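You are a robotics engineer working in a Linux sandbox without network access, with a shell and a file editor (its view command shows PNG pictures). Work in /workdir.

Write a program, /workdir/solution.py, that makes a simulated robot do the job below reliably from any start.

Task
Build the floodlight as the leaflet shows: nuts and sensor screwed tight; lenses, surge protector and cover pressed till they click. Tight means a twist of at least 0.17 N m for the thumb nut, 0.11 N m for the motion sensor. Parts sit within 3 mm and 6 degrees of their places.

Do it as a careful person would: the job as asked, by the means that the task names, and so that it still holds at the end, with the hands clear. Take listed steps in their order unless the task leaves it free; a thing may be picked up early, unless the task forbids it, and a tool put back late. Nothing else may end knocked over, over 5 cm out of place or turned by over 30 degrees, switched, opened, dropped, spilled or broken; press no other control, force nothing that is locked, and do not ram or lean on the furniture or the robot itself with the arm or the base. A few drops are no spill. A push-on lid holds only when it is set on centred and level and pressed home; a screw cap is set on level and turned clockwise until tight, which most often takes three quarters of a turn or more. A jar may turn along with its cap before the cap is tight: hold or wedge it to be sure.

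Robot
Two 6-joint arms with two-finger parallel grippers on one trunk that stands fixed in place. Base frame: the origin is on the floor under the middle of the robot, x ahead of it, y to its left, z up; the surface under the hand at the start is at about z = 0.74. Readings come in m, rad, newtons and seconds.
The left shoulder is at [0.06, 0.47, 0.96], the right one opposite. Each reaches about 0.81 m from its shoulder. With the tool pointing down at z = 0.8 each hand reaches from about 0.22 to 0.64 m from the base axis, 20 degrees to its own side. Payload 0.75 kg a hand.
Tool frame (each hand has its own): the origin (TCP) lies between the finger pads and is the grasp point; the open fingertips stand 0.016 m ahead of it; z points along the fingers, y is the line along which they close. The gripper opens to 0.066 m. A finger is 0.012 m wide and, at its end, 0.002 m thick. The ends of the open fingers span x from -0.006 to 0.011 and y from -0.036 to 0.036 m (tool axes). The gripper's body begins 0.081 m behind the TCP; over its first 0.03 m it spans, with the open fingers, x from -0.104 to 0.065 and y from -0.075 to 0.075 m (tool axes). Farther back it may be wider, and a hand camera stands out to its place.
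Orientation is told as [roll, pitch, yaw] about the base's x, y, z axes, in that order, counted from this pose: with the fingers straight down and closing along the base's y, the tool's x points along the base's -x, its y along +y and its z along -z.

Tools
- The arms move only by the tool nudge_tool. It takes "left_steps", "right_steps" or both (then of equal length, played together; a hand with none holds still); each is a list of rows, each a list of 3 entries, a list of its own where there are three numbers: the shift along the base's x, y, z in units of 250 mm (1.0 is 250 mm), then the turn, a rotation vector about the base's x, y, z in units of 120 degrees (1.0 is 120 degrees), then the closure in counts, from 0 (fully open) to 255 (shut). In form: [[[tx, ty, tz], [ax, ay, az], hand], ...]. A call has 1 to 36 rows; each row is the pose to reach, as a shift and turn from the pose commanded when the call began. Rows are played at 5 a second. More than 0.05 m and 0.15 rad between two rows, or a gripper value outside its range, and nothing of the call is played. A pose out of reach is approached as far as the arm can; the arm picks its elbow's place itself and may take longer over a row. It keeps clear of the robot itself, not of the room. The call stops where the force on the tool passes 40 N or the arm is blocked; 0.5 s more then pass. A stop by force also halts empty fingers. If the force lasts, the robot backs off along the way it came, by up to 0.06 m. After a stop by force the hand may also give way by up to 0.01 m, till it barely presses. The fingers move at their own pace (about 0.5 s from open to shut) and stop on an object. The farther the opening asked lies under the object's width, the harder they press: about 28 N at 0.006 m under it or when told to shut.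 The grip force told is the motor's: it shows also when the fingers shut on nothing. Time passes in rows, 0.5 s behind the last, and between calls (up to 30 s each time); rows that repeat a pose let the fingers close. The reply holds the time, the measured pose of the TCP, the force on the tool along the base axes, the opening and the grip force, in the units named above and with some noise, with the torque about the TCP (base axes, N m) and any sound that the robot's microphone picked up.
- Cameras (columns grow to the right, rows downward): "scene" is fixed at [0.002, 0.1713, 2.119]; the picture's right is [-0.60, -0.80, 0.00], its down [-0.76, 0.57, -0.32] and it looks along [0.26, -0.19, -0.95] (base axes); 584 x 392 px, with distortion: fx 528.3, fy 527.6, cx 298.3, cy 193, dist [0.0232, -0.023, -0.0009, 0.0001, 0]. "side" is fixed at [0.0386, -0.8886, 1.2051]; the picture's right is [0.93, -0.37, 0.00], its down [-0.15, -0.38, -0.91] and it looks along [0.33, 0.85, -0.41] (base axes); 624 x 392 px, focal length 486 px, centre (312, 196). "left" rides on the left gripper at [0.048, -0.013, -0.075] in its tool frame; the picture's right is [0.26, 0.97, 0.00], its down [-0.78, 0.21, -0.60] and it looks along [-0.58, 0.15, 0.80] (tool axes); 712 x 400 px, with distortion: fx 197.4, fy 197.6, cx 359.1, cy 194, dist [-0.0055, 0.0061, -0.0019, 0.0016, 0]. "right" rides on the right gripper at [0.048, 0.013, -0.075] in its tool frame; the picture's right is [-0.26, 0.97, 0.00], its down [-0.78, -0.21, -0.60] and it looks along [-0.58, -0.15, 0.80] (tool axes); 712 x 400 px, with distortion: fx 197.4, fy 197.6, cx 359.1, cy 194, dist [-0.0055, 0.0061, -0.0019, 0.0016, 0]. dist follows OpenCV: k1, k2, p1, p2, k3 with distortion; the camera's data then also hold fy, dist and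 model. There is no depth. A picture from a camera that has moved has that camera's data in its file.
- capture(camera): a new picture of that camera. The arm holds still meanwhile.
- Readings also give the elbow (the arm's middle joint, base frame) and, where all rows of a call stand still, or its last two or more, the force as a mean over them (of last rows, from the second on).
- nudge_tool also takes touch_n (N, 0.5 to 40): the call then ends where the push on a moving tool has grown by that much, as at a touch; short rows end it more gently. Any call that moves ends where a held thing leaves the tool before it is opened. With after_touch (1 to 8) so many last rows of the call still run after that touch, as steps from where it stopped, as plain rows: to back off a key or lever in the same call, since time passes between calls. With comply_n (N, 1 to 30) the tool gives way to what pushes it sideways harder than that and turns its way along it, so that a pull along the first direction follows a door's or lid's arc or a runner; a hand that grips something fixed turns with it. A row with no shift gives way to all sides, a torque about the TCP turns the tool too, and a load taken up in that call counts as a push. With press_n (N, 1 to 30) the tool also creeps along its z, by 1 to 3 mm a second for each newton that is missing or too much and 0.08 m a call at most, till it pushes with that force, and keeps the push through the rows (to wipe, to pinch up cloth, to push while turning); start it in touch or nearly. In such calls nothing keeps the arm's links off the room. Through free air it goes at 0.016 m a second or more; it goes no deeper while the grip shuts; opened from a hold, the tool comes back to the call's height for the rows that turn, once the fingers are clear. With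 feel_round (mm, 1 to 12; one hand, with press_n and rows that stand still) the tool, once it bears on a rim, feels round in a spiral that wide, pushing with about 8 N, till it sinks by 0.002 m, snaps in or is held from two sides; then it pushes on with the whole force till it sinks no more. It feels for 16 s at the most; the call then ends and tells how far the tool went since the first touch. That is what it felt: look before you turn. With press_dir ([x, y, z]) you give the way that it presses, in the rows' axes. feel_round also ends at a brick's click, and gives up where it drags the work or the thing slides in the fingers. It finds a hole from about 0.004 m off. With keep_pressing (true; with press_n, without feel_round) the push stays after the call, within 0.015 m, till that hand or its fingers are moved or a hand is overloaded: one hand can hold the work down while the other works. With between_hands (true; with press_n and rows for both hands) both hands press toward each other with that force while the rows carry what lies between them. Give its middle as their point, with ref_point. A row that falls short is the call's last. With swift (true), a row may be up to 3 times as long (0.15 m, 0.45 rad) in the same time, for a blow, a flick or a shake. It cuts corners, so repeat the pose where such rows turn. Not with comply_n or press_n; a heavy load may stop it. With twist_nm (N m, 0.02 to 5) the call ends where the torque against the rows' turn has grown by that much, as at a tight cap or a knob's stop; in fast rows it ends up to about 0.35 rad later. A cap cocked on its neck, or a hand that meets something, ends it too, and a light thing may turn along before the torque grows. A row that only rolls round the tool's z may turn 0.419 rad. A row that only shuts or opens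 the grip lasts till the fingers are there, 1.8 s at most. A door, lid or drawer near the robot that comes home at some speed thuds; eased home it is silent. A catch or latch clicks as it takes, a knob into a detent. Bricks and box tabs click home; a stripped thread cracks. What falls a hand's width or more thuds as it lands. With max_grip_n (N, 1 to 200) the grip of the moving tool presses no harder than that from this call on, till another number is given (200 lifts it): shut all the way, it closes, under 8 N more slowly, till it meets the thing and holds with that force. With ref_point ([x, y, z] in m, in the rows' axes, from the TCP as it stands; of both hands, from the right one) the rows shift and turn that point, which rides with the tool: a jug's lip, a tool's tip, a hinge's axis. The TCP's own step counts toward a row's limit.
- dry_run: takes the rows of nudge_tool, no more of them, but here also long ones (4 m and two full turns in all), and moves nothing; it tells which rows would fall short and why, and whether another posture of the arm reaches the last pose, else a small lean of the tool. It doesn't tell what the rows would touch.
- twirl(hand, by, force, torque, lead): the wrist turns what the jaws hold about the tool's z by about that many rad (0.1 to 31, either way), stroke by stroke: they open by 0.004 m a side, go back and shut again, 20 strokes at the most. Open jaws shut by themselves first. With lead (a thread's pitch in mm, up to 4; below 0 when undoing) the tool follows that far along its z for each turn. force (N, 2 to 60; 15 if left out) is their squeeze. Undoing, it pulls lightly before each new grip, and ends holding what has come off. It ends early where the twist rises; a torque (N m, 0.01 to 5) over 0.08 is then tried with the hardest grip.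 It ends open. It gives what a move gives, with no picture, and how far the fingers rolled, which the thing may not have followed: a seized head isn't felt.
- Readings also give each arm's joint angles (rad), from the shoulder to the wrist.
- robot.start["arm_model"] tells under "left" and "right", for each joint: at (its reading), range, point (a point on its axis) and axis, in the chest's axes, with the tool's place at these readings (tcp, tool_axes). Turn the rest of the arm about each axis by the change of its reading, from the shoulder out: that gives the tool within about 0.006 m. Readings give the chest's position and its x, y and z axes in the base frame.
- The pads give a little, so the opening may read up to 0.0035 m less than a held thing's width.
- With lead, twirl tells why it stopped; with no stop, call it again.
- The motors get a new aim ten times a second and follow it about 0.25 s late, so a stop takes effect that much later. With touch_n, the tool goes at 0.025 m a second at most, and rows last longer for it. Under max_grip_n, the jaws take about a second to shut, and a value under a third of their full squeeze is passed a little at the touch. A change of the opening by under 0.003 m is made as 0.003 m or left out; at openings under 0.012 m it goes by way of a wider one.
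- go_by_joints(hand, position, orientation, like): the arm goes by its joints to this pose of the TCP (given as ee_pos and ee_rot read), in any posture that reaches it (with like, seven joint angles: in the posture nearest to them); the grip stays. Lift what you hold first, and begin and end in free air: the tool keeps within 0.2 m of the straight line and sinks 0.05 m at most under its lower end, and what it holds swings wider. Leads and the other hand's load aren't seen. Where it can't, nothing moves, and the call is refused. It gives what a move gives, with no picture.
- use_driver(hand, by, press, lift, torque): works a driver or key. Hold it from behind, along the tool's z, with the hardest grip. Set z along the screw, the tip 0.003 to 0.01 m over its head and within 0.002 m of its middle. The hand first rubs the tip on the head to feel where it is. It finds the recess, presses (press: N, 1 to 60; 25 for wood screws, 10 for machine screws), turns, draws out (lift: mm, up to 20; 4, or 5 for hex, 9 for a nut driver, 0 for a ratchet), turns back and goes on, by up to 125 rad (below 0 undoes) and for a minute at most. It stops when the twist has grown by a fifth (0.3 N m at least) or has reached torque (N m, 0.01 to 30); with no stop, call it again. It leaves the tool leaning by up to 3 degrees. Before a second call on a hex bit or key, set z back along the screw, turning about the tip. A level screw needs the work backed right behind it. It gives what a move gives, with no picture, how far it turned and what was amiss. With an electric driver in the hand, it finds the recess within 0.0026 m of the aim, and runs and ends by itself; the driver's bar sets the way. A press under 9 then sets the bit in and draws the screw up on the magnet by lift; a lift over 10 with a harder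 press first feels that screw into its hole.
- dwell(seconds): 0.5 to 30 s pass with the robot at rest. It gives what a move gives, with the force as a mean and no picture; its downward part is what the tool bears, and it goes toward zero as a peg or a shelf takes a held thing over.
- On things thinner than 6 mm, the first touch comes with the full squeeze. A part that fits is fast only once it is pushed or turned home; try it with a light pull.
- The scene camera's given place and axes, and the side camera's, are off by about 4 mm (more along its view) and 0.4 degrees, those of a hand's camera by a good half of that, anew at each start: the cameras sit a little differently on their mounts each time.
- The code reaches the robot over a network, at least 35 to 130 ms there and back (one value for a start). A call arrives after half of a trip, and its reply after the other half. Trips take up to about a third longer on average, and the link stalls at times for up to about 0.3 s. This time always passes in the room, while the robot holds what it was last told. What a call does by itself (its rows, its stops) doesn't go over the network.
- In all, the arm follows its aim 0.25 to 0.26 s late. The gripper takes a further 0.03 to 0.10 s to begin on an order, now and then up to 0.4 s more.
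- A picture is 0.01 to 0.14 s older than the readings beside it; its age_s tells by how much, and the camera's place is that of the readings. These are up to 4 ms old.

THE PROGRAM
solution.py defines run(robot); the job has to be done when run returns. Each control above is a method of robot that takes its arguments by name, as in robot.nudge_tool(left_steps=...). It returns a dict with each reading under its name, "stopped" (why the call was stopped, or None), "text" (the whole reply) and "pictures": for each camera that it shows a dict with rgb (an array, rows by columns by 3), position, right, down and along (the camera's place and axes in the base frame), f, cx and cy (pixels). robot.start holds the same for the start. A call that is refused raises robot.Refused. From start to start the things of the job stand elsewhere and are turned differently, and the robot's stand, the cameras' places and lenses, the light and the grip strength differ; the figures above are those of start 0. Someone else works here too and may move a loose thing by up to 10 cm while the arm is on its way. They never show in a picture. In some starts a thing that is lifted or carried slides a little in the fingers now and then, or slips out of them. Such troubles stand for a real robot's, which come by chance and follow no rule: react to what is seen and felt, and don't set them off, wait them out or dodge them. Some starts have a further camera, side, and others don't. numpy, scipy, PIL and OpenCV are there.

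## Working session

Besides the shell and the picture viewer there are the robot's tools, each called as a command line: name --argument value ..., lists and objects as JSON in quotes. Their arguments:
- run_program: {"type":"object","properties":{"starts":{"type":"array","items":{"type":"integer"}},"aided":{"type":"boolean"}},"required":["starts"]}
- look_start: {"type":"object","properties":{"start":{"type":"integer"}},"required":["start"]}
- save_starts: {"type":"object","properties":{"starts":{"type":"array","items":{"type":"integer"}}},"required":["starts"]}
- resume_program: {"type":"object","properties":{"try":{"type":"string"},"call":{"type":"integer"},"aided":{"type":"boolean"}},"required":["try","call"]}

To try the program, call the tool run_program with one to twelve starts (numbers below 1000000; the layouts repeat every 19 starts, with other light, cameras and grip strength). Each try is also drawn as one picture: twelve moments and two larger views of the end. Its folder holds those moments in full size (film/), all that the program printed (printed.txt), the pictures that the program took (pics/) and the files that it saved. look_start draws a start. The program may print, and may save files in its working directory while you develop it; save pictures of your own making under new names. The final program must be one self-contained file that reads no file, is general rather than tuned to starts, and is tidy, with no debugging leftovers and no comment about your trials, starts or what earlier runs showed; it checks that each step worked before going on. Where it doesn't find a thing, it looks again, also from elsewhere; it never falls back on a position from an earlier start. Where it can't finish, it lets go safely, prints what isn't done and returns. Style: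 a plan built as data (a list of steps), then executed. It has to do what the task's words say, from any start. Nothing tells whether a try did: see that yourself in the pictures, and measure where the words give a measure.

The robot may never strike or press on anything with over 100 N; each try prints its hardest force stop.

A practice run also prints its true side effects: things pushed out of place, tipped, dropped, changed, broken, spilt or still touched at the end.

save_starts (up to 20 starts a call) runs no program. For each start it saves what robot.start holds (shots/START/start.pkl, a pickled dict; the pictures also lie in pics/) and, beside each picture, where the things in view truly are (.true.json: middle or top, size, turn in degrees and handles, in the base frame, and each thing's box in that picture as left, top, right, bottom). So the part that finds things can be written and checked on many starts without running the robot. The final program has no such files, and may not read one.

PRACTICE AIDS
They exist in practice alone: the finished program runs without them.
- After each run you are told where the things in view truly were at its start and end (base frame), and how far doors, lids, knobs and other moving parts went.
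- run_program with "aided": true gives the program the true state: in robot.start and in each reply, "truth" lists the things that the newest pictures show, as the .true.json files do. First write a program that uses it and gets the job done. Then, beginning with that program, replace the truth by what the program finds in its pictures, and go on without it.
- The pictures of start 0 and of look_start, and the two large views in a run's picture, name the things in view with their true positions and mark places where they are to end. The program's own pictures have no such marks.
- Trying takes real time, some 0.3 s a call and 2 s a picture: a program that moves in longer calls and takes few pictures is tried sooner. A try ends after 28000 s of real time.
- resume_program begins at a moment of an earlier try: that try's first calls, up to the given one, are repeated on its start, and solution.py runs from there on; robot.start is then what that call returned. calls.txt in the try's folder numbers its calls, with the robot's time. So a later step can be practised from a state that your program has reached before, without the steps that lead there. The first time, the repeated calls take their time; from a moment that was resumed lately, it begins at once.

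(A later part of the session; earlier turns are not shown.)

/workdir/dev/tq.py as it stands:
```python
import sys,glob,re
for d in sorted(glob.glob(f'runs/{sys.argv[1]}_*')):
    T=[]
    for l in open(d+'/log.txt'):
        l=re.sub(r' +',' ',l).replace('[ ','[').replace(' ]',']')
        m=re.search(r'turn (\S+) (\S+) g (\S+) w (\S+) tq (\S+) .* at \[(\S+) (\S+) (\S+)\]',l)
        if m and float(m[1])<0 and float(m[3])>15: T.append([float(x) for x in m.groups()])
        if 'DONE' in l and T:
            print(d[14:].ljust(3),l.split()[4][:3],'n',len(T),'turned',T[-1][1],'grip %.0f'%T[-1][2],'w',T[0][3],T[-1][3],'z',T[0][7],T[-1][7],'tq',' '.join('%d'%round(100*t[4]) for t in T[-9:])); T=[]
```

run_program --starts '[100,101,102,103,104,105,106,107,108,109,110,111]' --aided true

```text
start 100: the program ran to its end; ended at 1048 s after 732 calls; force stops 0; side effects: none; picture: runs/037_start100/film.png
truly, at the start (base frame, m): diode board middle [0.392, 0.302, 0.757], turned 0.0 degrees; lens plate middle [0.392, 0.378, 0.759], turned 0.0 degrees; lamp driver middle [0.433, -0.215, 0.751], turned 5.0 degrees; thumb nut middle [0.254, 0.284, 0.746], turned -168.0 degrees; thumb nut middle [0.297, -0.192, 0.746], turned 12.0 degrees; frosted lens middle [0.292, -0.012, 0.749], turned 48.0 degrees; frosted lens middle [0.348, -0.231, 0.749], turned -67.0 degrees; frosted lens middle [0.241, -0.092, 0.749], turned 168.0 degrees; frosted lens middle [0.519, -0.25, 0.749], turned -64.0 degrees; frosted lens middle [0.419, -0.13, 0.749], turned 0.0 degrees; surge protector middle [0.506, -0.307, 0.752], turned 105.0 degrees; gear cover middle [0.392, -0.346, 0.755], turned -77.0 degrees; motion sensor middle [0.262, -0.329, 0.755], turned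 -133.0 degrees; floodlight body middle [0.422, 0.049, 0.766], turned -90.0 degrees; leaflet middle [0.689, 0.148, 0.873], turned -102.0 degrees
truly, at the end (base frame, m): diode board middle [0.376, 0.044, 0.774], turned -88.0 degrees; lens plate middle [0.376, 0.044, 0.779], turned -88.0 degrees; lamp driver middle [0.449, 0.114, 0.774], turned 92.0 degrees; thumb nut middle [0.374, 0.131, 0.788], turned -76.0 degrees; thumb nut middle [0.38, -0.045, 0.788], turned 8.0 degrees; frosted lens middle [0.374, 0.104, 0.785], turned 20.0 degrees; frosted lens middle [0.377, 0.014, 0.785], turned -36.0 degrees; frosted lens middle [0.375, 0.074, 0.785], turned -114.0 degrees; frosted lens middle [0.378, -0.016, 0.785], turned -2.0 degrees; frosted lens middle [0.376, 0.044, 0.785], turned 41.0 degrees; surge protector middle [0.452, 0.052, 0.775], turned 92.0 degrees; gear cover middle [0.45, 0.095, 0.778], turned -88.0 degrees; motion sensor middle [0.454, -0.026, 0.786], turned 139.0 degrees
The floodlight is built.
calls 732 clock 1048.4

start 101: the program ran to its end; ended at 875 s after 611 calls; force stops 0; side effects: none; picture: runs/037_start101/film.png
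truly, at the start (base frame, m): diode board middle [0.342, 0.152, 0.757], turned 0.0 degrees; lens plate middle [0.342, 0.228, 0.759], turned 0.0 degrees; lamp driver middle [0.379, -0.382, 0.751], turned 125.0 degrees; thumb nut middle [0.249, -0.259, 0.746], turned -7.0 degrees; thumb nut middle [0.227, -0.049, 0.746], turned 172.0 degrees; frosted lens middle [0.516, -0.166, 0.749], turned 149.0 degrees; frosted lens middle [0.447, 0.094, 0.749], turned 156.0 degrees; frosted lens middle [0.209, -0.311, 0.749], turned 98.0 degrees; frosted lens middle [0.205, -0.252, 0.749], turned -175.0 degrees; frosted lens middle [0.485, -0.216, 0.749], turned -97.0 degrees; surge protector middle [0.311, -0.289, 0.752], turned 40.0 degrees; gear cover middle [0.533, -0.348, 0.755], turned -121.0 degrees; motion sensor middle [0.231, -0.43, 0.755], turned 132.0 degrees; floodlight body middle [0.372, -0.101, 0.766], turned -90.0 degrees; leaflet middle [0.666, -0.054, 0.873], turned -88.0 degrees
truly, at the end (base frame, m): diode board middle [0.335, -0.111, 0.774], turned -90.0 degrees; lens plate middle [0.336, -0.11, 0.779], turned -90.0 degrees; lamp driver middle [0.41, -0.042, 0.774], turned -90.0 degrees; thumb nut middle [0.335, -0.198, 0.788], turned -8.0 degrees; thumb nut middle [0.335, -0.022, 0.788], turned 28.0 degrees; frosted lens middle [0.336, -0.08, 0.785], turned 164.0 degrees; frosted lens middle [0.336, -0.05, 0.785], turned 111.0 degrees; frosted lens middle [0.336, -0.17, 0.785], turned 172.0 degrees; frosted lens middle [0.336, -0.14, 0.785], turned 80.0 degrees; frosted lens middle [0.336, -0.11, 0.785], turned -37.0 degrees; surge protector middle [0.41, -0.104, 0.775], turned 90.0 degrees; gear cover middle [0.41, -0.062, 0.778], turned -90.0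 degrees; motion sensor middle [0.41, -0.182, 0.786], turned 173.0 degrees; open polybag middle [0.362, 0.86, 0.779]
The floodlight is built.
calls 611 clock 874.5

start 102: the program ran to its end; ended at 1032 s after 686 calls; force stops 0; side effects: none; picture: runs/037_start102/film.png
truly, at the start (base frame, m): diode board middle [0.392, 0.252, 0.757], turned 0.0 degrees; lens plate middle [0.39, 0.315, 0.759], turned 3.0 degrees; lamp driver middle [0.397, -0.234, 0.751], turned -64.0 degrees; thumb nut middle [0.279, 0.127, 0.746], turned 25.0 degrees; thumb nut middle [0.254, -0.07, 0.746], turned -15.0 degrees; frosted lens middle [0.273, -0.2, 0.749], turned 50.0 degrees; frosted lens middle [0.519, -0.224, 0.749], turned 79.0 degrees; frosted lens middle [0.263, -0.371, 0.749], turned -162.0 degrees; frosted lens middle [0.244, -0.145, 0.749], turned 88.0 degrees; frosted lens middle [0.244, 0.059, 0.749], turned 62.0 degrees; surge protector middle [0.4, -0.394, 0.752], turned 6.0 degrees; gear cover middle [0.495, -0.327, 0.755], turned -75.0 degrees; motion sensor middle [0.467, -0.223, 0.755], turned -23.0 degrees; floodlight body middle [0.422, -0.001, 0.766], turned -90.0 degrees; leaflet middle [0.714, -0.131, 0.873], turned -81.0 degrees
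truly, at the end (base frame, m): diode board middle [0.382, -0.01, 0.774], turned -91.0 degrees; lens plate middle [0.383, -0.011, 0.779], turned -91.0 degrees; lamp driver middle [0.459, 0.056, 0.774], turned -91.0 degrees; thumb nut middle [0.384, 0.077, 0.788], turned 17.0 degrees; thumb nut middle [0.381, -0.099, 0.788], turned -138.0 degrees; frosted lens middle [0.383, -0.011, 0.785], turned 64.0 degrees; frosted lens middle [0.383, -0.041, 0.785], turned 124.0 degrees; frosted lens middle [0.382, -0.071, 0.785], turned -103.0 degrees; frosted lens middle [0.384, 0.019, 0.785], turned -3.0 degrees; frosted lens middle [0.384, 0.049, 0.785], turned 1.0 degrees; surge protector middle [0.458, -0.006, 0.775], turned 89.0 degrees; gear cover middle [0.459, 0.036, 0.778], turned -91.0 degrees; motion sensor middle [0.457, -0.084, 0.786], turned -8.0 degrees; open polybag middle [0.412, 0.96, 0.779]
Trouble: the surge protector isn't where it was seen
The floodlight is built.
calls 686 clock 1032.2

start 103: the program ran to its end; ended at 1267 s after 868 calls; force stops 0; side effects: none; picture: runs/037_start103/film.png
truly, at the start (base frame, m): diode board middle [0.392, 0.252, 0.757], turned 0.0 degrees; lens plate middle [0.392, 0.328, 0.759], turned 0.0 degrees; lamp driver middle [0.36, -0.233, 0.751], turned 165.0 degrees; thumb nut middle [0.567, 0.104, 0.746], turned -121.0 degrees; thumb nut middle [0.227, 0.09, 0.746], turned 98.0 degrees; frosted lens middle [0.262, 0.197, 0.749], turned 115.0 degrees; frosted lens middle [0.323, 0.194, 0.749], turned -81.0 degrees; frosted lens middle [0.532, -0.006, 0.749], turned -134.0 degrees; frosted lens middle [0.377, -0.455, 0.749], turned -96.0 degrees; frosted lens middle [0.494, -0.207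, 0.749], turned -109.0 degrees; surge protector middle [0.241, -0.359, 0.752], turned -65.0 degrees; gear cover middle [0.491, -0.358, 0.755], turned 164.0 degrees; motion sensor middle [0.339, -0.388, 0.755], turned 73.0 degrees; floodlight body middle [0.422, -0.001, 0.766], turned -90.0 degrees; leaflet middle [0.737, -0.024, 0.873], turned -84.0 degrees
truly, at the end (base frame, m): diode board middle [0.385, -0.009, 0.774], turned -90.0 degrees; lens plate middle [0.385, -0.01, 0.779], turned -90.0 degrees; lamp driver middle [0.46, 0.058, 0.774], turned -90.0 degrees; thumb nut middle [0.385, 0.078, 0.788], turned -160.0 degrees; thumb nut middle [0.384, -0.098, 0.788], turned -56.0 degrees; frosted lens middle [0.386, 0.05, 0.785], turned 87.0 degrees; frosted lens middle [0.386, 0.02, 0.785], turned -21.0 degrees; frosted lens middle [0.385, -0.01, 0.785], turned -73.0 degrees; frosted lens middle [0.385, -0.07, 0.785], turned -7.0 degrees; frosted lens middle [0.385, -0.04, 0.785], turned -65.0 degrees; surge protector middle [0.46, -0.004, 0.775], turned -90.0 degrees; gear cover middle [0.46, 0.038, 0.778], turned -91.0 degrees; motion sensor middle [0.459, -0.082, 0.786], turned 105.0 degrees; open polybag middle [0.413, 0.96, 0.779]
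Trouble: the lens plate doesn't go in
Trouble: the lens sits askew in the fingers
The floodlight is built.
calls 868 clock 1266.6

start 104: the program ran to its end; ended at 1154 s after 737 calls; force stops 0; side effects: none; picture: runs/037_start104/film.png
truly, at the start (base frame, m): diode board middle [0.392, 0.352, 0.757], turned 0.0 degrees; lens plate middle [0.392, 0.428, 0.759], turned 0.0 degrees; lamp driver middle [0.3, -0.122, 0.751], turned -44.0 degrees; thumb nut middle [0.237, 0.331, 0.746], turned -44.0 degrees; thumb nut middle [0.549, -0.09, 0.746], turned -89.0 degrees; frosted lens middle [0.248, 0.25, 0.749], turned -136.0 degrees; frosted lens middle [0.265, 0.002, 0.749], turned 116.0 degrees; frosted lens middle [0.437, -0.114, 0.749], turned -105.0 degrees; frosted lens middle [0.378, -0.328, 0.749], turned 88.0 degrees; frosted lens middle [0.549, 0.005, 0.749], turned 133.0 degrees; surge protector middle [0.351, -0.21, 0.752], turned 62.0 degrees; gear cover middle [0.459, -0.209, 0.755], turned -136.0 degrees; motion sensor middle [0.278, -0.28, 0.755], turned -145.0 degrees; floodlight body middle [0.422, 0.099, 0.766], turned -90.0 degrees; leaflet middle [0.711, 0.073, 0.873], turned -81.0 degrees
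truly, at the end (base frame, m): diode board middle [0.386, 0.09, 0.774], turned -90.0 degrees; lens plate middle [0.385, 0.091, 0.779], turned -90.0 degrees; lamp driver middle [0.46, 0.158, 0.774], turned -90.0 degrees; thumb nut middle [0.385, 0.179, 0.788], turned 58.0 degrees; thumb nut middle [0.385, 0.003, 0.788], turned -70.0 degrees; frosted lens middle [0.385, 0.151, 0.785], turned 165.0 degrees; frosted lens middle [0.385, 0.091, 0.785], turned 102.0 degrees; frosted lens middle [0.384, 0.061, 0.785], turned -74.0 degrees; frosted lens middle [0.384, 0.031, 0.785], turned 175.0 degrees; frosted lens middle [0.385, 0.121, 0.785], turned 63.0 degrees; surge protector middle [0.46, 0.097, 0.775], turned 90.0 degrees; gear cover middle [0.46, 0.139, 0.778], turned -90.0 degrees; motion sensor middle [0.46, 0.019, 0.786], turned -110.0 degrees
Trouble: the thumb nut isn't where it was seen
Trouble: the right arm has stopped in row 3 (right hand): the held thing left the tool; the commanded pose is now the measured one
The floodlight is built.
calls 737 clock 1153.9

start 105: the program ran to its end; ended at 1112 s after 742 calls; force stops 0; side effects: none; picture: runs/037_start105/film.png
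truly, at the start (base frame, m): diode board middle [0.392, 0.152, 0.757], turned 0.0 degrees; lens plate middle [0.392, 0.228, 0.759], turned 0.0 degrees; lamp driver middle [0.387, -0.337, 0.751], turned -96.0 degrees; thumb nut middle [0.49, 0.095, 0.746], turned 151.0 degrees; thumb nut middle [0.244, 0.033, 0.746], turned -37.0 degrees; frosted lens middle [0.542, -0.094, 0.749], turned -22.0 degrees; frosted lens middle [0.233, -0.07, 0.749], turned 133.0 degrees; frosted lens middle [0.257, -0.145, 0.749], turned -25.0 degrees; frosted lens middle [0.504, -0.294, 0.749], turned 20.0 degrees; frosted lens middle [0.229, -0.211, 0.749], turned -152.0 degrees; surge protector middle [0.261, -0.491, 0.752], turned 148.0 degrees; gear cover middle [0.475, -0.485, 0.755], turned 111.0 degrees; motion sensor middle [0.511, -0.37, 0.755], turned -165.0 degrees; floodlight body middle [0.422, -0.101, 0.766], turned -90.0 degrees; leaflet middle [0.703, -0.132, 0.873], turned -98.0 degrees
truly, at the end (base frame, m): diode board middle [0.386, -0.114, 0.774], turned -89.0 degrees; lens plate middle [0.386, -0.113, 0.779], turned -89.0 degrees; lamp driver middle [0.459, -0.044, 0.774], turned -89.0 degrees; thumb nut middle [0.384, -0.026, 0.788], turned 92.0 degrees; thumb nut middle [0.387, -0.202, 0.788], turned -157.0 degrees; frosted lens middle [0.385, -0.083, 0.785], turned 23.0 degrees; frosted lens middle [0.385, -0.053, 0.785], turned 44.0 degrees; frosted lens middle [0.386, -0.113, 0.785], turned 21.0 degrees; frosted lens middle [0.387, -0.173, 0.785], turned 80.0 degrees; frosted lens middle [0.386, -0.143, 0.785], turned 118.0 degrees; surge protector middle [0.46, -0.106, 0.775], turned -179.0 degrees; gear cover middle [0.459, -0.064, 0.778], turned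 -89.0 degrees; motion sensor middle [0.462, -0.184, 0.786], turned -114.0 degrees
Trouble: the left arm has stopped in row 6 (left hand): the held thing left the tool; the commanded pose is now the measured one
Trouble: the right arm has stopped in row 13 (right hand): the held thing left the tool; the commanded pose is now the measured one
The floodlight is built.
calls 742 clock 1111.8

start 106: the program ran to its end; ended at 1042 s after 714 calls; force stops 0; side effects: none; picture: runs/037_start106/film.png
truly, at the start (base frame, m): diode board middle [0.392, 0.352, 0.757], turned 0.0 degrees; lens plate middle [0.392, 0.428, 0.759], turned 0.0 degrees; lamp driver middle [0.412, -0.141, 0.751], turned -142.0 degrees; thumb nut middle [0.271, 0.046, 0.746], turned -122.0 degrees; thumb nut middle [0.283, 0.196, 0.746], turned 54.0 degrees; frosted lens middle [0.336, -0.133, 0.749], turned 12.0 degrees; frosted lens middle [0.251, -0.101, 0.749], turned 152.0 degrees; frosted lens middle [0.567, 0.021, 0.749], turned -70.0 degrees; frosted lens middle [0.232, -0.044, 0.749], turned -82.0 degrees; frosted lens middle [0.302, -0.071, 0.749], turned -170.0 degrees; surge protector middle [0.427, -0.226, 0.752], turned 105.0 degrees; gear cover middle [0.529, -0.261, 0.755], turned 4.0 degrees; motion sensor middle [0.335, -0.361, 0.755], turned -139.0 degrees; floodlight body middle [0.422, 0.099, 0.766], turned -90.0 degrees
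truly, at the end (base frame, m): diode board middle [0.383, 0.091, 0.774], turned -91.0 degrees; lens plate middle [0.383, 0.091, 0.779], turned -91.0 degrees; lamp driver middle [0.459, 0.158, 0.774], turned -91.0 degrees; thumb nut middle [0.381, 0.004, 0.788], turned -139.0 degrees; thumb nut middle [0.385, 0.18, 0.788], turned 30.0 degrees; frosted lens middle [0.382, 0.031, 0.785], turned 41.0 degrees; frosted lens middle [0.382, 0.061, 0.785], turned 106.0 degrees; frosted lens middle [0.384, 0.151, 0.785], turned -162.0 degrees; frosted lens middle [0.384, 0.121, 0.785], turned 21.0 degrees; frosted lens middle [0.383, 0.091, 0.785], turned -171.0 degrees; surge protector middle [0.458, 0.096, 0.775], turned 179.0 degrees; gear cover middle [0.459, 0.138, 0.778], turned 89.0 degrees; motion sensor middle [0.456, 0.018, 0.786], turned -79.0 degrees
The floodlight is built.
calls 714 clock 1041.5

start 107: the program ran to its end; ended at 942 s after 655 calls; force stops 0; side effects: none; picture: runs/037_start107/film.png
truly, at the start (base frame, m): diode board middle [0.342, 0.202, 0.757], turned 0.0 degrees; lens plate middle [0.34, 0.269, 0.759], turned 4.0 degrees; lamp driver middle [0.534, -0.103, 0.751], turned 7.0 degrees; thumb nut middle [0.248, 0.033, 0.746], turned 36.0 degrees; thumb nut middle [0.209, 0.097, 0.746], turned 82.0 degrees; frosted lens middle [0.228, -0.238, 0.749], turned 132.0 degrees; frosted lens middle [0.53, -0.016, 0.749], turned 154.0 degrees; frosted lens middle [0.262, -0.362, 0.749], turned -145.0 degrees; frosted lens middle [0.443, -0.305, 0.749], turned -38.0 degrees; frosted lens middle [0.283, -0.485, 0.749], turned -138.0 degrees; surge protector middle [0.342, -0.329, 0.752], turned 171.0 degrees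; gear cover middle [0.413, -0.419, 0.755], turned 93.0 degrees; motion sensor middle [0.538, -0.281, 0.755], turned -60.0 degrees; floodlight body middle [0.372, -0.051, 0.766], turned -90.0 degrees; leaflet middle [0.697, -0.072, 0.873], turned -91.0 degrees
truly, at the end (base frame, m): diode board middle [0.335, -0.06, 0.774], turned -90.0 degrees; lens plate middle [0.335, -0.059, 0.779], turned -90.0 degrees; lamp driver middle [0.41, 0.009, 0.774], turned 90.0 degrees; thumb nut middle [0.334, -0.147, 0.788], turned 30.0 degrees; thumb nut middle [0.335, 0.029, 0.788], turned -179.0 degrees; frosted lens middle [0.335, -0.029, 0.785], turned 42.0 degrees; frosted lens middle [0.335, 0.001, 0.785], turned 154.0 degrees; frosted lens middle [0.335, -0.089, 0.785], turned -100.0 degrees; frosted lens middle [0.335, -0.059, 0.785], turned 8.0 degrees; frosted lens middle [0.335, -0.119, 0.785], turned -48.0 degrees; surge protector middle [0.41, -0.054, 0.775], turned -90.0 degrees; gear cover middle [0.41, -0.011, 0.778], turned 90.0 degrees; motion sensor middle [0.409, -0.132, 0.786], turned -72.0 degrees
The floodlight is built.
calls 655 clock 942.4

start 108: the program ran to its end; ended at 1078 s after 745 calls; force stops 0; side effects: none; picture: runs/037_start108/film.png
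truly, at the start (base frame, m): diode board middle [0.392, 0.252, 0.757], turned 0.0 degrees; lens plate middle [0.392, 0.328, 0.759], turned 0.0 degrees; lamp driver middle [0.261, -0.177, 0.751], turned 61.0 degrees; thumb nut middle [0.423, 0.196, 0.746], turned 34.0 degrees; thumb nut middle [0.493, -0.211, 0.746], turned -79.0 degrees; frosted lens middle [0.258, -0.041, 0.749], turned 178.0 degrees; frosted lens middle [0.286, 0.005, 0.749], turned 56.0 degrees; frosted lens middle [0.573, 0.02, 0.749], turned 83.0 degrees; frosted lens middle [0.281, -0.282, 0.749], turned -125.0 degrees; frosted lens middle [0.353, -0.223, 0.749], turned -21.0 degrees; surge protector middle [0.273, -0.428, 0.752], turned -112.0 degrees; gear cover middle [0.475, -0.381, 0.755], turned 30.0 degrees; motion sensor middle [0.513, -0.292, 0.755], turned -170.0 degrees; floodlight body middle [0.422, -0.001, 0.766], turned -90.0 degrees
truly, at the end (base frame, m): diode board middle [0.384, -0.011, 0.774], turned -90.0 degrees; lens plate middle [0.384, -0.01, 0.779], turned -90.0 degrees; lamp driver middle [0.459, 0.057, 0.774], turned 90.0 degrees; thumb nut middle [0.384, 0.078, 0.788], turned -121.0 degrees; thumb nut middle [0.383, -0.098, 0.788], turned -81.0 degrees; frosted lens middle [0.384, -0.01, 0.785], turned -139.0 degrees; frosted lens middle [0.384, 0.02, 0.785], turned 56.0 degrees; frosted lens middle [0.384, 0.05, 0.785], turned -8.0 degrees; frosted lens middle [0.383, -0.07, 0.785], turned -80.0 degrees; frosted lens middle [0.384, -0.04, 0.785], turned 9.0 degrees; surge protector middle [0.459, -0.005, 0.775], turned 179.0 degrees; gear cover middle [0.459, 0.038, 0.778], turned 90.0 degrees; motion sensor middle [0.458, -0.083, 0.786], turned -152.0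 degrees; open polybag middle [0.412, 0.96, 0.779]
The floodlight is built.
calls 745 clock 1077.8

start 109: the program ran to its end; ended at 973 s after 670 calls; force stops 0; side effects: none; picture: runs/037_start109/film.png
truly, at the start (base frame, m): diode board middle [0.392, 0.302, 0.757], turned 0.0 degrees; lens plate middle [0.392, 0.378, 0.759], turned 0.0 degrees; lamp driver middle [0.475, -0.429, 0.751], turned -160.0 degrees; thumb nut middle [0.24, -0.037, 0.746], turned 91.0 degrees; thumb nut middle [0.447, -0.213, 0.746], turned 147.0 degrees; frosted lens middle [0.379, -0.27, 0.749], turned -162.0 degrees; frosted lens middle [0.25, 0.217, 0.749], turned 24.0 degrees; frosted lens middle [0.551, -0.028, 0.749], turned -178.0 degrees; frosted lens middle [0.315, -0.257, 0.749], turned 74.0 degrees; frosted lens middle [0.303, -0.069, 0.749], turned 96.0 degrees; surge protector middle [0.296, -0.204, 0.752], turned 76.0 degrees; gear cover middle [0.377, -0.374, 0.755], turned -92.0 degrees; motion sensor middle [0.614, -0.207, 0.755], turned 170.0 degrees; floodlight body middle [0.422, 0.049, 0.766], turned -90.0 degrees; leaflet middle [0.7, 0.107, 0.873], turned -90.0 degrees
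truly, at the end (base frame, m): diode board middle [0.38, 0.04, 0.774], turned -90.0 degrees; lens plate middle [0.38, 0.04, 0.779], turned -90.0 degrees; lamp driver middle [0.456, 0.108, 0.774], turned -90.0 degrees; thumb nut middle [0.381, 0.128, 0.788], turned -170.0 degrees; thumb nut middle [0.381, -0.048, 0.788], turned 159.0 degrees; frosted lens middle [0.38, -0.02, 0.785], turned -102.0 degrees; frosted lens middle [0.38, 0.1, 0.785], turned -36.0 degrees; frosted lens middle [0.38, 0.07, 0.785], turned -148.0 degrees; frosted lens middle [0.38, 0.01, 0.785], turned 104.0 degrees; frosted lens middle [0.38, 0.04, 0.785], turned 95.0 degrees; surge protector middle [0.456, 0.046, 0.775], turned 0.0 degrees; gear cover middle [0.456, 0.088, 0.778], turned -90.0 degrees; motion sensor middle [0.456, -0.032, 0.786], turned -165.0 degrees
The floodlight is built.
calls 670 clock 972.5

start 110: the program ran to its end; ended at 1086 s after 787 calls; force stops 0; side effects: none; picture: runs/037_start110/film.png
truly, at the start (base frame, m): diode board middle [0.395, 0.358, 0.757], turned 4.0 degrees; lens plate middle [0.392, 0.428, 0.759], turned 0.0 degrees; lamp driver middle [0.562, -0.097, 0.751], turned -136.0 degrees; thumb nut middle [0.264, 0.297, 0.746], turned 90.0 degrees; thumb nut middle [0.253, 0.181, 0.746], turned 78.0 degrees; frosted lens middle [0.272, 0.047, 0.749], turned -103.0 degrees; frosted lens middle [0.298, 0.202, 0.749], turned -176.0 degrees; frosted lens middle [0.287, -0.195, 0.749], turned 9.0 degrees; frosted lens middle [0.334, -0.387, 0.749], turned 31.0 degrees; frosted lens middle [0.257, -0.268, 0.749], turned -67.0 degrees; surge protector middle [0.462, -0.154, 0.752], turned 97.0 degrees; gear cover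 middle [0.458, -0.279, 0.755], turned 71.0 degrees; motion sensor middle [0.4, -0.16, 0.755], turned -131.0 degrees; floodlight body middle [0.422, 0.099, 0.766], turned -90.0 degrees; leaflet middle [0.741, -0.005, 0.873], turned -97.0 degrees
truly, at the end (base frame, m): diode board middle [0.388, 0.09, 0.774], turned -91.0 degrees; lens plate middle [0.388, 0.09, 0.779], turned -91.0 degrees; lamp driver middle [0.464, 0.156, 0.774], turned -91.0 degrees; thumb nut middle [0.389, 0.178, 0.788], turned 74.0 degrees; thumb nut middle [0.386, 0.002, 0.788], turned 136.0 degrees; frosted lens middle [0.389, 0.12, 0.785], turned -101.0 degrees; frosted lens middle [0.389, 0.15, 0.785], turned 138.0 degrees; frosted lens middle [0.388, 0.09, 0.785], turned 23.0 degrees; frosted lens middle [0.387, 0.03, 0.785], turned 88.0 degrees; frosted lens middle [0.387, 0.06, 0.785], turned -98.0 degrees; surge protector middle [0.463, 0.095, 0.775], turned 179.0 degrees; gear cover middle [0.463, 0.137, 0.778], turned 89.0 degrees; motion sensor middle [0.461, 0.017, 0.786], turned -101.0 degrees
The floodlight is built.
calls 787 clock 1086.0

start 111: the program ran to its end; ended at 920 s after 639 calls; force stops 0; side effects: none; picture: runs/037_start111/film.png
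truly, at the start (base frame, m): diode board middle [0.392, 0.202, 0.757], turned 0.0 degrees; lens plate middle [0.392, 0.278, 0.759], turned 0.0 degrees; lamp driver middle [0.33, -0.336, 0.751], turned -30.0 degrees; thumb nut middle [0.238, -0.004, 0.746], turned -59.0 degrees; thumb nut middle [0.243, 0.084, 0.746], turned -31.0 degrees; frosted lens middle [0.242, -0.103, 0.749], turned -107.0 degrees; frosted lens middle [0.231, -0.188, 0.749], turned 54.0 degrees; frosted lens middle [0.613, -0.379, 0.749], turned 149.0 degrees; frosted lens middle [0.306, -0.031, 0.749], turned 113.0 degrees; frosted lens middle [0.483, -0.354, 0.749], turned 93.0 degrees; surge protector middle [0.253, -0.366, 0.752], turned -103.0 degrees; gear cover middle [0.559, -0.275, 0.755], turned -167.0 degrees; motion sensor middle [0.425, -0.276, 0.755], turned -40.0 degrees; floodlight body middle [0.422, -0.051, 0.766], turned -90.0 degrees
truly, at the end (base frame, m): diode board middle [0.383, -0.06, 0.774], turned -90.0 degrees; lens plate middle [0.383, -0.061, 0.779], turned -90.0 degrees; lamp driver middle [0.457, 0.008, 0.774], turned 90.0 degrees; thumb nut middle [0.382, -0.148, 0.788], turned 160.0 degrees; thumb nut middle [0.383, 0.028, 0.788], turned 51.0 degrees; frosted lens middle [0.383, -0.031, 0.785], turned -31.0 degrees; frosted lens middle [0.383, -0.061, 0.785], turned 113.0 degrees; frosted lens middle [0.383, -0.121, 0.785], turned -137.0 degrees; frosted lens middle [0.384, -0.001, 0.785], turned 131.0 degrees; frosted lens middle [0.383, -0.091, 0.785], turned 153.0 degrees; surge protector middle [0.457, -0.054, 0.775], turned 90.0 degrees; gear cover middle [0.458, -0.012, 0.778], turned -90.0 degrees; motion sensor middle [0.457, -0.132, 0.786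], turned -20.0 degrees; open polybag middle [0.412, 0.91, 0.779]
The floodlight is built.
calls 639 clock 919.6
```

```bash
cd /workdir; ls v | head -80 | tr '\n' ' '; ls runs/002*/pics | head -30 | tr '\n' ' '; python3 dev/tq.py 037 | tail -40 | cut -c1-160
```

```text
a.png b.png ba1.pkl ba2.pkl err1.pkl hyp0.pkl hyp1.pkl nuts.pkl t0.txt t1.txt visits028.pkl visits029.pkl visits030.pkl 000_left.json 000_left.png 000_right.json 000_right.png 000_scene.json 000_scene.png 000_side.json 000_side.png 003_left.json 003_left.png 006_left.json 006_left.png 008_left.json 008_left.png 010_left.json 010_left.png 012_left.json 012_left.png 015_left.json 015_left.png 017_left.json 017_left.png 019_left.json 019_left.png 021_left.json 021_left.png 024_left.json 024_left.png 027_left.json 027_left.png 100 nut n 16 turned 39.06 grip 32 w 23.5 23.5 z 2.7 2.8 tq 5 10 20 23 19 24 27 35 36
100 nut n 13 turned 38.32 grip 32 w 23.5 23.5 z 6.9 7.0 tq 5 14 13 15 17 22 31 31 37
100 sen n 9 turned 18.81 grip 31 w 30.5 30.5 z 9.0 9.0 tq 13 7 14 11 27 16 23 26 30
101 nut n 14 turned 38.24 grip 31 w 23.4 23.4 z 5.8 5.8 tq 15 14 15 18 21 25 26 36 37
101 nut n 15 turned 38.72 grip 32 w 23.4 23.8 z 3.8 3.9 tq 9 17 12 25 28 30 29 35 42
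101 sen n 7 turned 18.55 grip 32 w 31.2 30.8 z 6.5 6.7 tq 10 14 18 26 23 26 31
102 nut n 15 turned 38.58 grip 31 w 23.7 23.4 z 4.2 4.2 tq 16 13 22 19 20 26 31 33 38
102 nut n 14 turned 38.66 grip 32 w 23.6 23.6 z 4.3 4.3 tq 6 7 13 18 25 23 30 39 39
102 sen n 9 turned 18.95 grip 33 w 30.4 30.9 z 1.7 6.4 tq 4 7 9 19 15 22 22 27 30
103 nut n 18 turned 38.76 grip 31 w 23.9 23.5 z 5.9 5.3 tq 24 24 32 27 17 23 29 32 42
103 nut n 13 turned 38.6 grip 32 w 23.7 23.7 z 7.5 7.4 tq 2 8 12 19 21 27 31 33 40
103 sen n 9 turned 18.95 grip 33 w 30.6 30.6 z 3.2 7.0 tq 5 6 11 14 21 22 24 30 26
104 nut n 12 turned 38.12 grip 28 w 24.0 23.8 z 4.9 4.8 tq 9 18 23 23 22 26 35 32 35
104 nut n 16 turned 38.64 grip 27 w 23.5 23.5 z 4.2 3.9 tq 14 17 13 12 29 14 29 33 35
104 sen n 6 turned 18.77 grip 27 w 31.0 30.8 z 6.0 6.3 tq 5 6 9 28 24 30
105 nut n 27 turned 40.84 grip 34 w 23.4 23.7 z 5.0 3.4 tq 14 3 5 12 17 9 25 33 39
105 nut n 18 turned 39.18 grip 32 w 23.7 23.7 z 3.4 3.4 tq 10 23 21 17 23 30 31 36 36
105 sen n 8 turned 18.89 grip 33 w 30.6 30.7 z 4.5 4.8 tq 3 1 6 16 16 29 28 26
106 nut n 13 turned 38.74 grip 31 w 23.7 23.7 z 3.4 3.3 tq 7 6 3 13 24 23 30 34 38
106 nut n 12 turned 38.4 grip 32 w 23.7 23.7 z 4.2 4.0 tq 8 10 7 9 18 25 25 35 42
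106 sen n 5 turned 18.57 grip 30 w 31.1 31.1 z 1.5 1.3 tq 8 13 25 27 26
107 nut n 14 turned 38.38 grip 29 w 23.8 23.8 z 6.3 6.7 tq 11 16 24 17 26 27 30 36 40
107 nut n 16 turned 38.64 grip 30 w 23.8 23.8 z 4.1 3.8 tq 8 17 21 23 23 22 30 35 37
107 sen n 8 turned 18.89 grip 29 w 30.5 30.5 z 4.7 4.4 tq 10 4 7 13 21 20 32 29
108 nut n 15 turned 38.72 grip 32 w 23.6 23.6 z 1.7 1.6 tq 6 11 23 24 24 26 25 37 35
108 nut n 14 turned 38.38 grip 31 w 23.4 23.4 z 6.8 6.5 tq 16 17 14 15 22 28 29 34 34
108 sen n 10 turned 19.15 grip 33 w 30.4 30.8 z 1.6 6.7 tq 9 5 9 17 20 18 23 29 31
109 nut n 12 turned 38.4 grip 31 w 23.5 23.5 z 2.6 2.4 tq 4 8 10 16 22 20 25 34 37
109 nut n 14 turned 38.38 grip 32 w 23.5 23.5 z 6.5 6.1 tq 9 16 15 20 21 20 33 41 37
109 sen n 6 turned 18.49 grip 30 w 31.4 31.2 z 1.9 1.8 tq 5 17 20 23 27 29
110 nut n 13 turned 38.6 grip 32 w 23.7 23.6 z 6.9 7.1 tq 6 10 6 18 24 26 29 30 38
110 nut n 13 turned 38.46 grip 31 w 23.6 23.6 z 3.1 2.9 tq 9 11 9 18 19 18 31 31 42
110 sen n 8 turned 18.61 grip 31 w 31.0 30.7 z 5.5 5.6 tq 6 17 18 25 24 27 25 38
111 nut n 13 turned 38.46 grip 31 w 23.4 23.4 z 5.2 4.8 tq 5 7 15 16 21 28 24 34 47
111 nut n 14 turned 38.52 grip 33 w 23.4 23.4 z 5.8 5.9 tq 8 8 21 22 21 26 34 33 40
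111 sen n 10 turned 18.87 grip 32 w 30.4 30.4 z 6.5 6.3 tq 8 12 14 14 21 21 22 29 30
```

```bash
cd /workdir && ./lg 037_start103 1 2 "open|fit body| mv " | cut -c1-160 | grep -E -B1 "LEFT|held|PICK|TROUBLE|PUT" | grep -v "^--" | head -60
```

```text
 62 109.8 SURVEY 12 of 12 [] body [421.1 -18.7 0. ] []
 62 109.8 PICK lens plate [392. 320. 756.] tilt 0 left lean 8 yaw -0.00 cost 1.87
 72 127.4 fit plate/0 0.95 [0.3 -0. -0.1 0.3 0.1 0.1]
 72 127.4 held [0.5 -0.3 17.1] part [-37.8 2.6 73.3 0.2 -0.2 -179.8] true [0.6 0.1 -1.3 0. -90. ]
 74 129.7 fit plate/0 0.94 [0. -0. -0. 0. 0. -0.]
 74 129.7 held [0.5 -0.3 17.1] part [-37.8 1.5 60.3 -0.8 0.8 -179.8] true [0.4 -0. -1.3 1. -90. ]
 84 139.7 st 1 [1.5 -1.7 16.6 -0. ] e [1 -6 6 1 1 -3] F [-7 10 9] z 50.7 true [1.8 1.2 -0.7 1. -90. ]
 84 139.7 LEFT 16.90
 86 141.6 fit plate/0 0.93 [0. 0. 0.1 0.5 -0. -0. ]
 86 141.6 held [0.4 -0.3 17. ] part [-36.5 1.5 58.3 -0.9 -0.1 -180. ] true [1.2 0.1 -1.3 1. -90. ]
 92 148.1 st 1 [0.8 -1.7 16.3 -0.3] e [1 -6 2 0 9 -3] F [-2 4 14] z 50.4 true [1.7 1.3 -1.4 1. -90. ]
 92 148.1 LEFT 16.16
 94 150.2 fit plate/0 0.93 [-0. -0. 0. -0.8 0. -0.1]
 94 150.2 held [0.5 -0.3 17. ] part [-36.3 1.4 57. 0.8 -2.1 179.9] true [0.9 0.3 -3. 1. -90. ]
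 105 161.2 st 4 [-0.3 -0.7 9.5 0.4] e [-1 -11 3 1 4 7] F [0 0 14] z 43.6 true [1.6 0.5 -0.6 4. -90. ]
 105 161.2 LEFT 8.29
 107 163.5 fit plate/0 0.94 [0. 0.3 0.4 5.1 0. -0.1]
 107 163.5 held [0.2 -0.3 16.6] part [-37.2 0.5 59. 0.6 7. 179.5] true [0.9 -0.1 -1. 5. -90. ]
 114 171.2 st 4 [0.7 0.7 17. 0.4] e [2 -13 3 0 1 -1] F [-7 9 14] z 51.1 true [1.7 1. -1.1 0. -90. ]
 114 171.2 LEFT 15.94
 116 172.9 fit plate/0 0.94 [-0.1 -0.1 -0.1 -2.4 -0. -0.3]
 116 172.9 held [0.2 -0.2 16.8] part [-35.2 1.1 60.5 1.1 -3.7 179.6] true [0.8 0.5 -4.5 2. -90. ]
 125 181.9 st 4 [-1. -0.5 10. 0.4] e [-1 -11 -2 -1 4 6] F [-11 14 14] z 44.1 true [1.3 1.3 -0.1 4. -90. ]
 125 181.9 LEFT 9.10
 127 184.1 fit plate/0 0.91 [0. -0.2 -0.1 -3.7 0.2 0.2]
 127 184.1 held [0.4 -0.2 16.8] part [-36.2 0.8 58.5 -0.4 6.6 -179.3] true [1.2 0.2 -0.5 4. -90. ]
 134 191.5 st 1 [1.5 -0.8 10.1 -0.3] e [2 -7 9 -1 2 -4] F [-1 0 12] z 44.2 true [1.4 0.8 -1.2 4. -91. ]
 134 191.5 LEFT 9.88
 136 193.6 fit plate/0 0.92 [0. -0.2 -0.2 -3.7 0.1 -0.1]
 136 193.6 held [0.6 -0.3 17. ] part [-36.8 2.9 57.6 0.1 -6.9 179.6] true [0.8 0.5 -0.6 4. -90. ]
 136 193.6 TROUBLE the lens plate doesn't go in
 136 193.6 PUT [540. 372. 740.] tilt 0
 141 204.9 st 4 [0.6 0.5 9.5 -0.1] e [-1 -14 0 0 5 -2] F [-10 2 15] z 2.5 true [-1.5 0.2 -1.5 0. -45. ]
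 141 204.9 LEFT 8.24
 150 217.2 SURVEY 12 of 12 [] body [421.1 -18.5 -0. ] []
 150 217.2 PICK lens plate [538. 374. 740.] tilt 0 left lean 4 yaw -45.00 cost 2.30
 158 234.3 st 1 [1.1 -0.4 1.6 -0.3] e [0 0 8 -1 0 -3] F [-11 1 9]
 158 234.3 LEFT 1.14
 162 242.9 fit plate/0 0.93 [0.3 -0.1 -0.1 0.2 0.1 0.2]
 162 242.9 held [1.2 -0.3 16.3] part [-37.1 1.5 73. 0.3 -0.3 -179.6] true [0.9 0.6 -1. 0. -90. ]
 164 245.2 fit plate/0 0.94 [0. -0. -0. -0. 0.1 -0. ]
 164 245.2 held [1.2 -0.3 16.3] part [-36.3 0.8 60.4 0.4 -0.6 179.9] true [1.1 0.3 -1.4 1. -90. ]
 171 252.1 st 4 [-0.2 -1.2 2.9 -0. ] e [2 -5 11 -1 -7 -1] F [2 -2 9] z 37.0 true [0.8 0.4 -1. 1. -90. ]
 171 252.1 LEFT 2.13
```

```bash
cd /workdir && wc -l src/*.py && cat build.py
```

```text
  112 src/a_geom.py
  202 src/b_shapes.py
  149 src/c_vision.py
  295 src/d_arm.py
  127 src/e_plan.py
  106 src/f_chart.py
  688 src/g_job.py
 1679 total
"""build.py [final] | [until=N] [from=RUN:STEP] [extra=FILE]"""
import sys,glob,pickle
o=dict((a.split('=')+[1])[:2] for a in sys.argv[1:])
s=''.join(open(f).read() for f in sorted(glob.glob('/workdir/src/*.py')))
if 'final' not in o:
    res=None
    if 'from' in o:
        run,step=o['from'].split(':'); d=glob.glob(f'/workdir/runs/{run}*')[0]
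        L=pickle.load(open(d+'/log.pkl','rb')); off=int(open(d+'/calls.txt').read().strip().split('\n')[-1].split()[0])-max(l.get('n',0) for l in L)
        l=[l for l in L if l['kind']=='state' and l['step']==int(step)][0]; res=pickle.dumps(l['state']); print('resume',d,'at call',l['n']+off)
    s+=open('/workdir/dev/hooks.py').read()+f"RESUME={res!r}\nUNTIL={o.get('until',99)}\nONLY=[{o.get('only','')}]\n"
    if 'extra' in o: s+=open(o['extra']).read()
open('/workdir/solution.py','w').write(s); compile(s,'s','exec')
```

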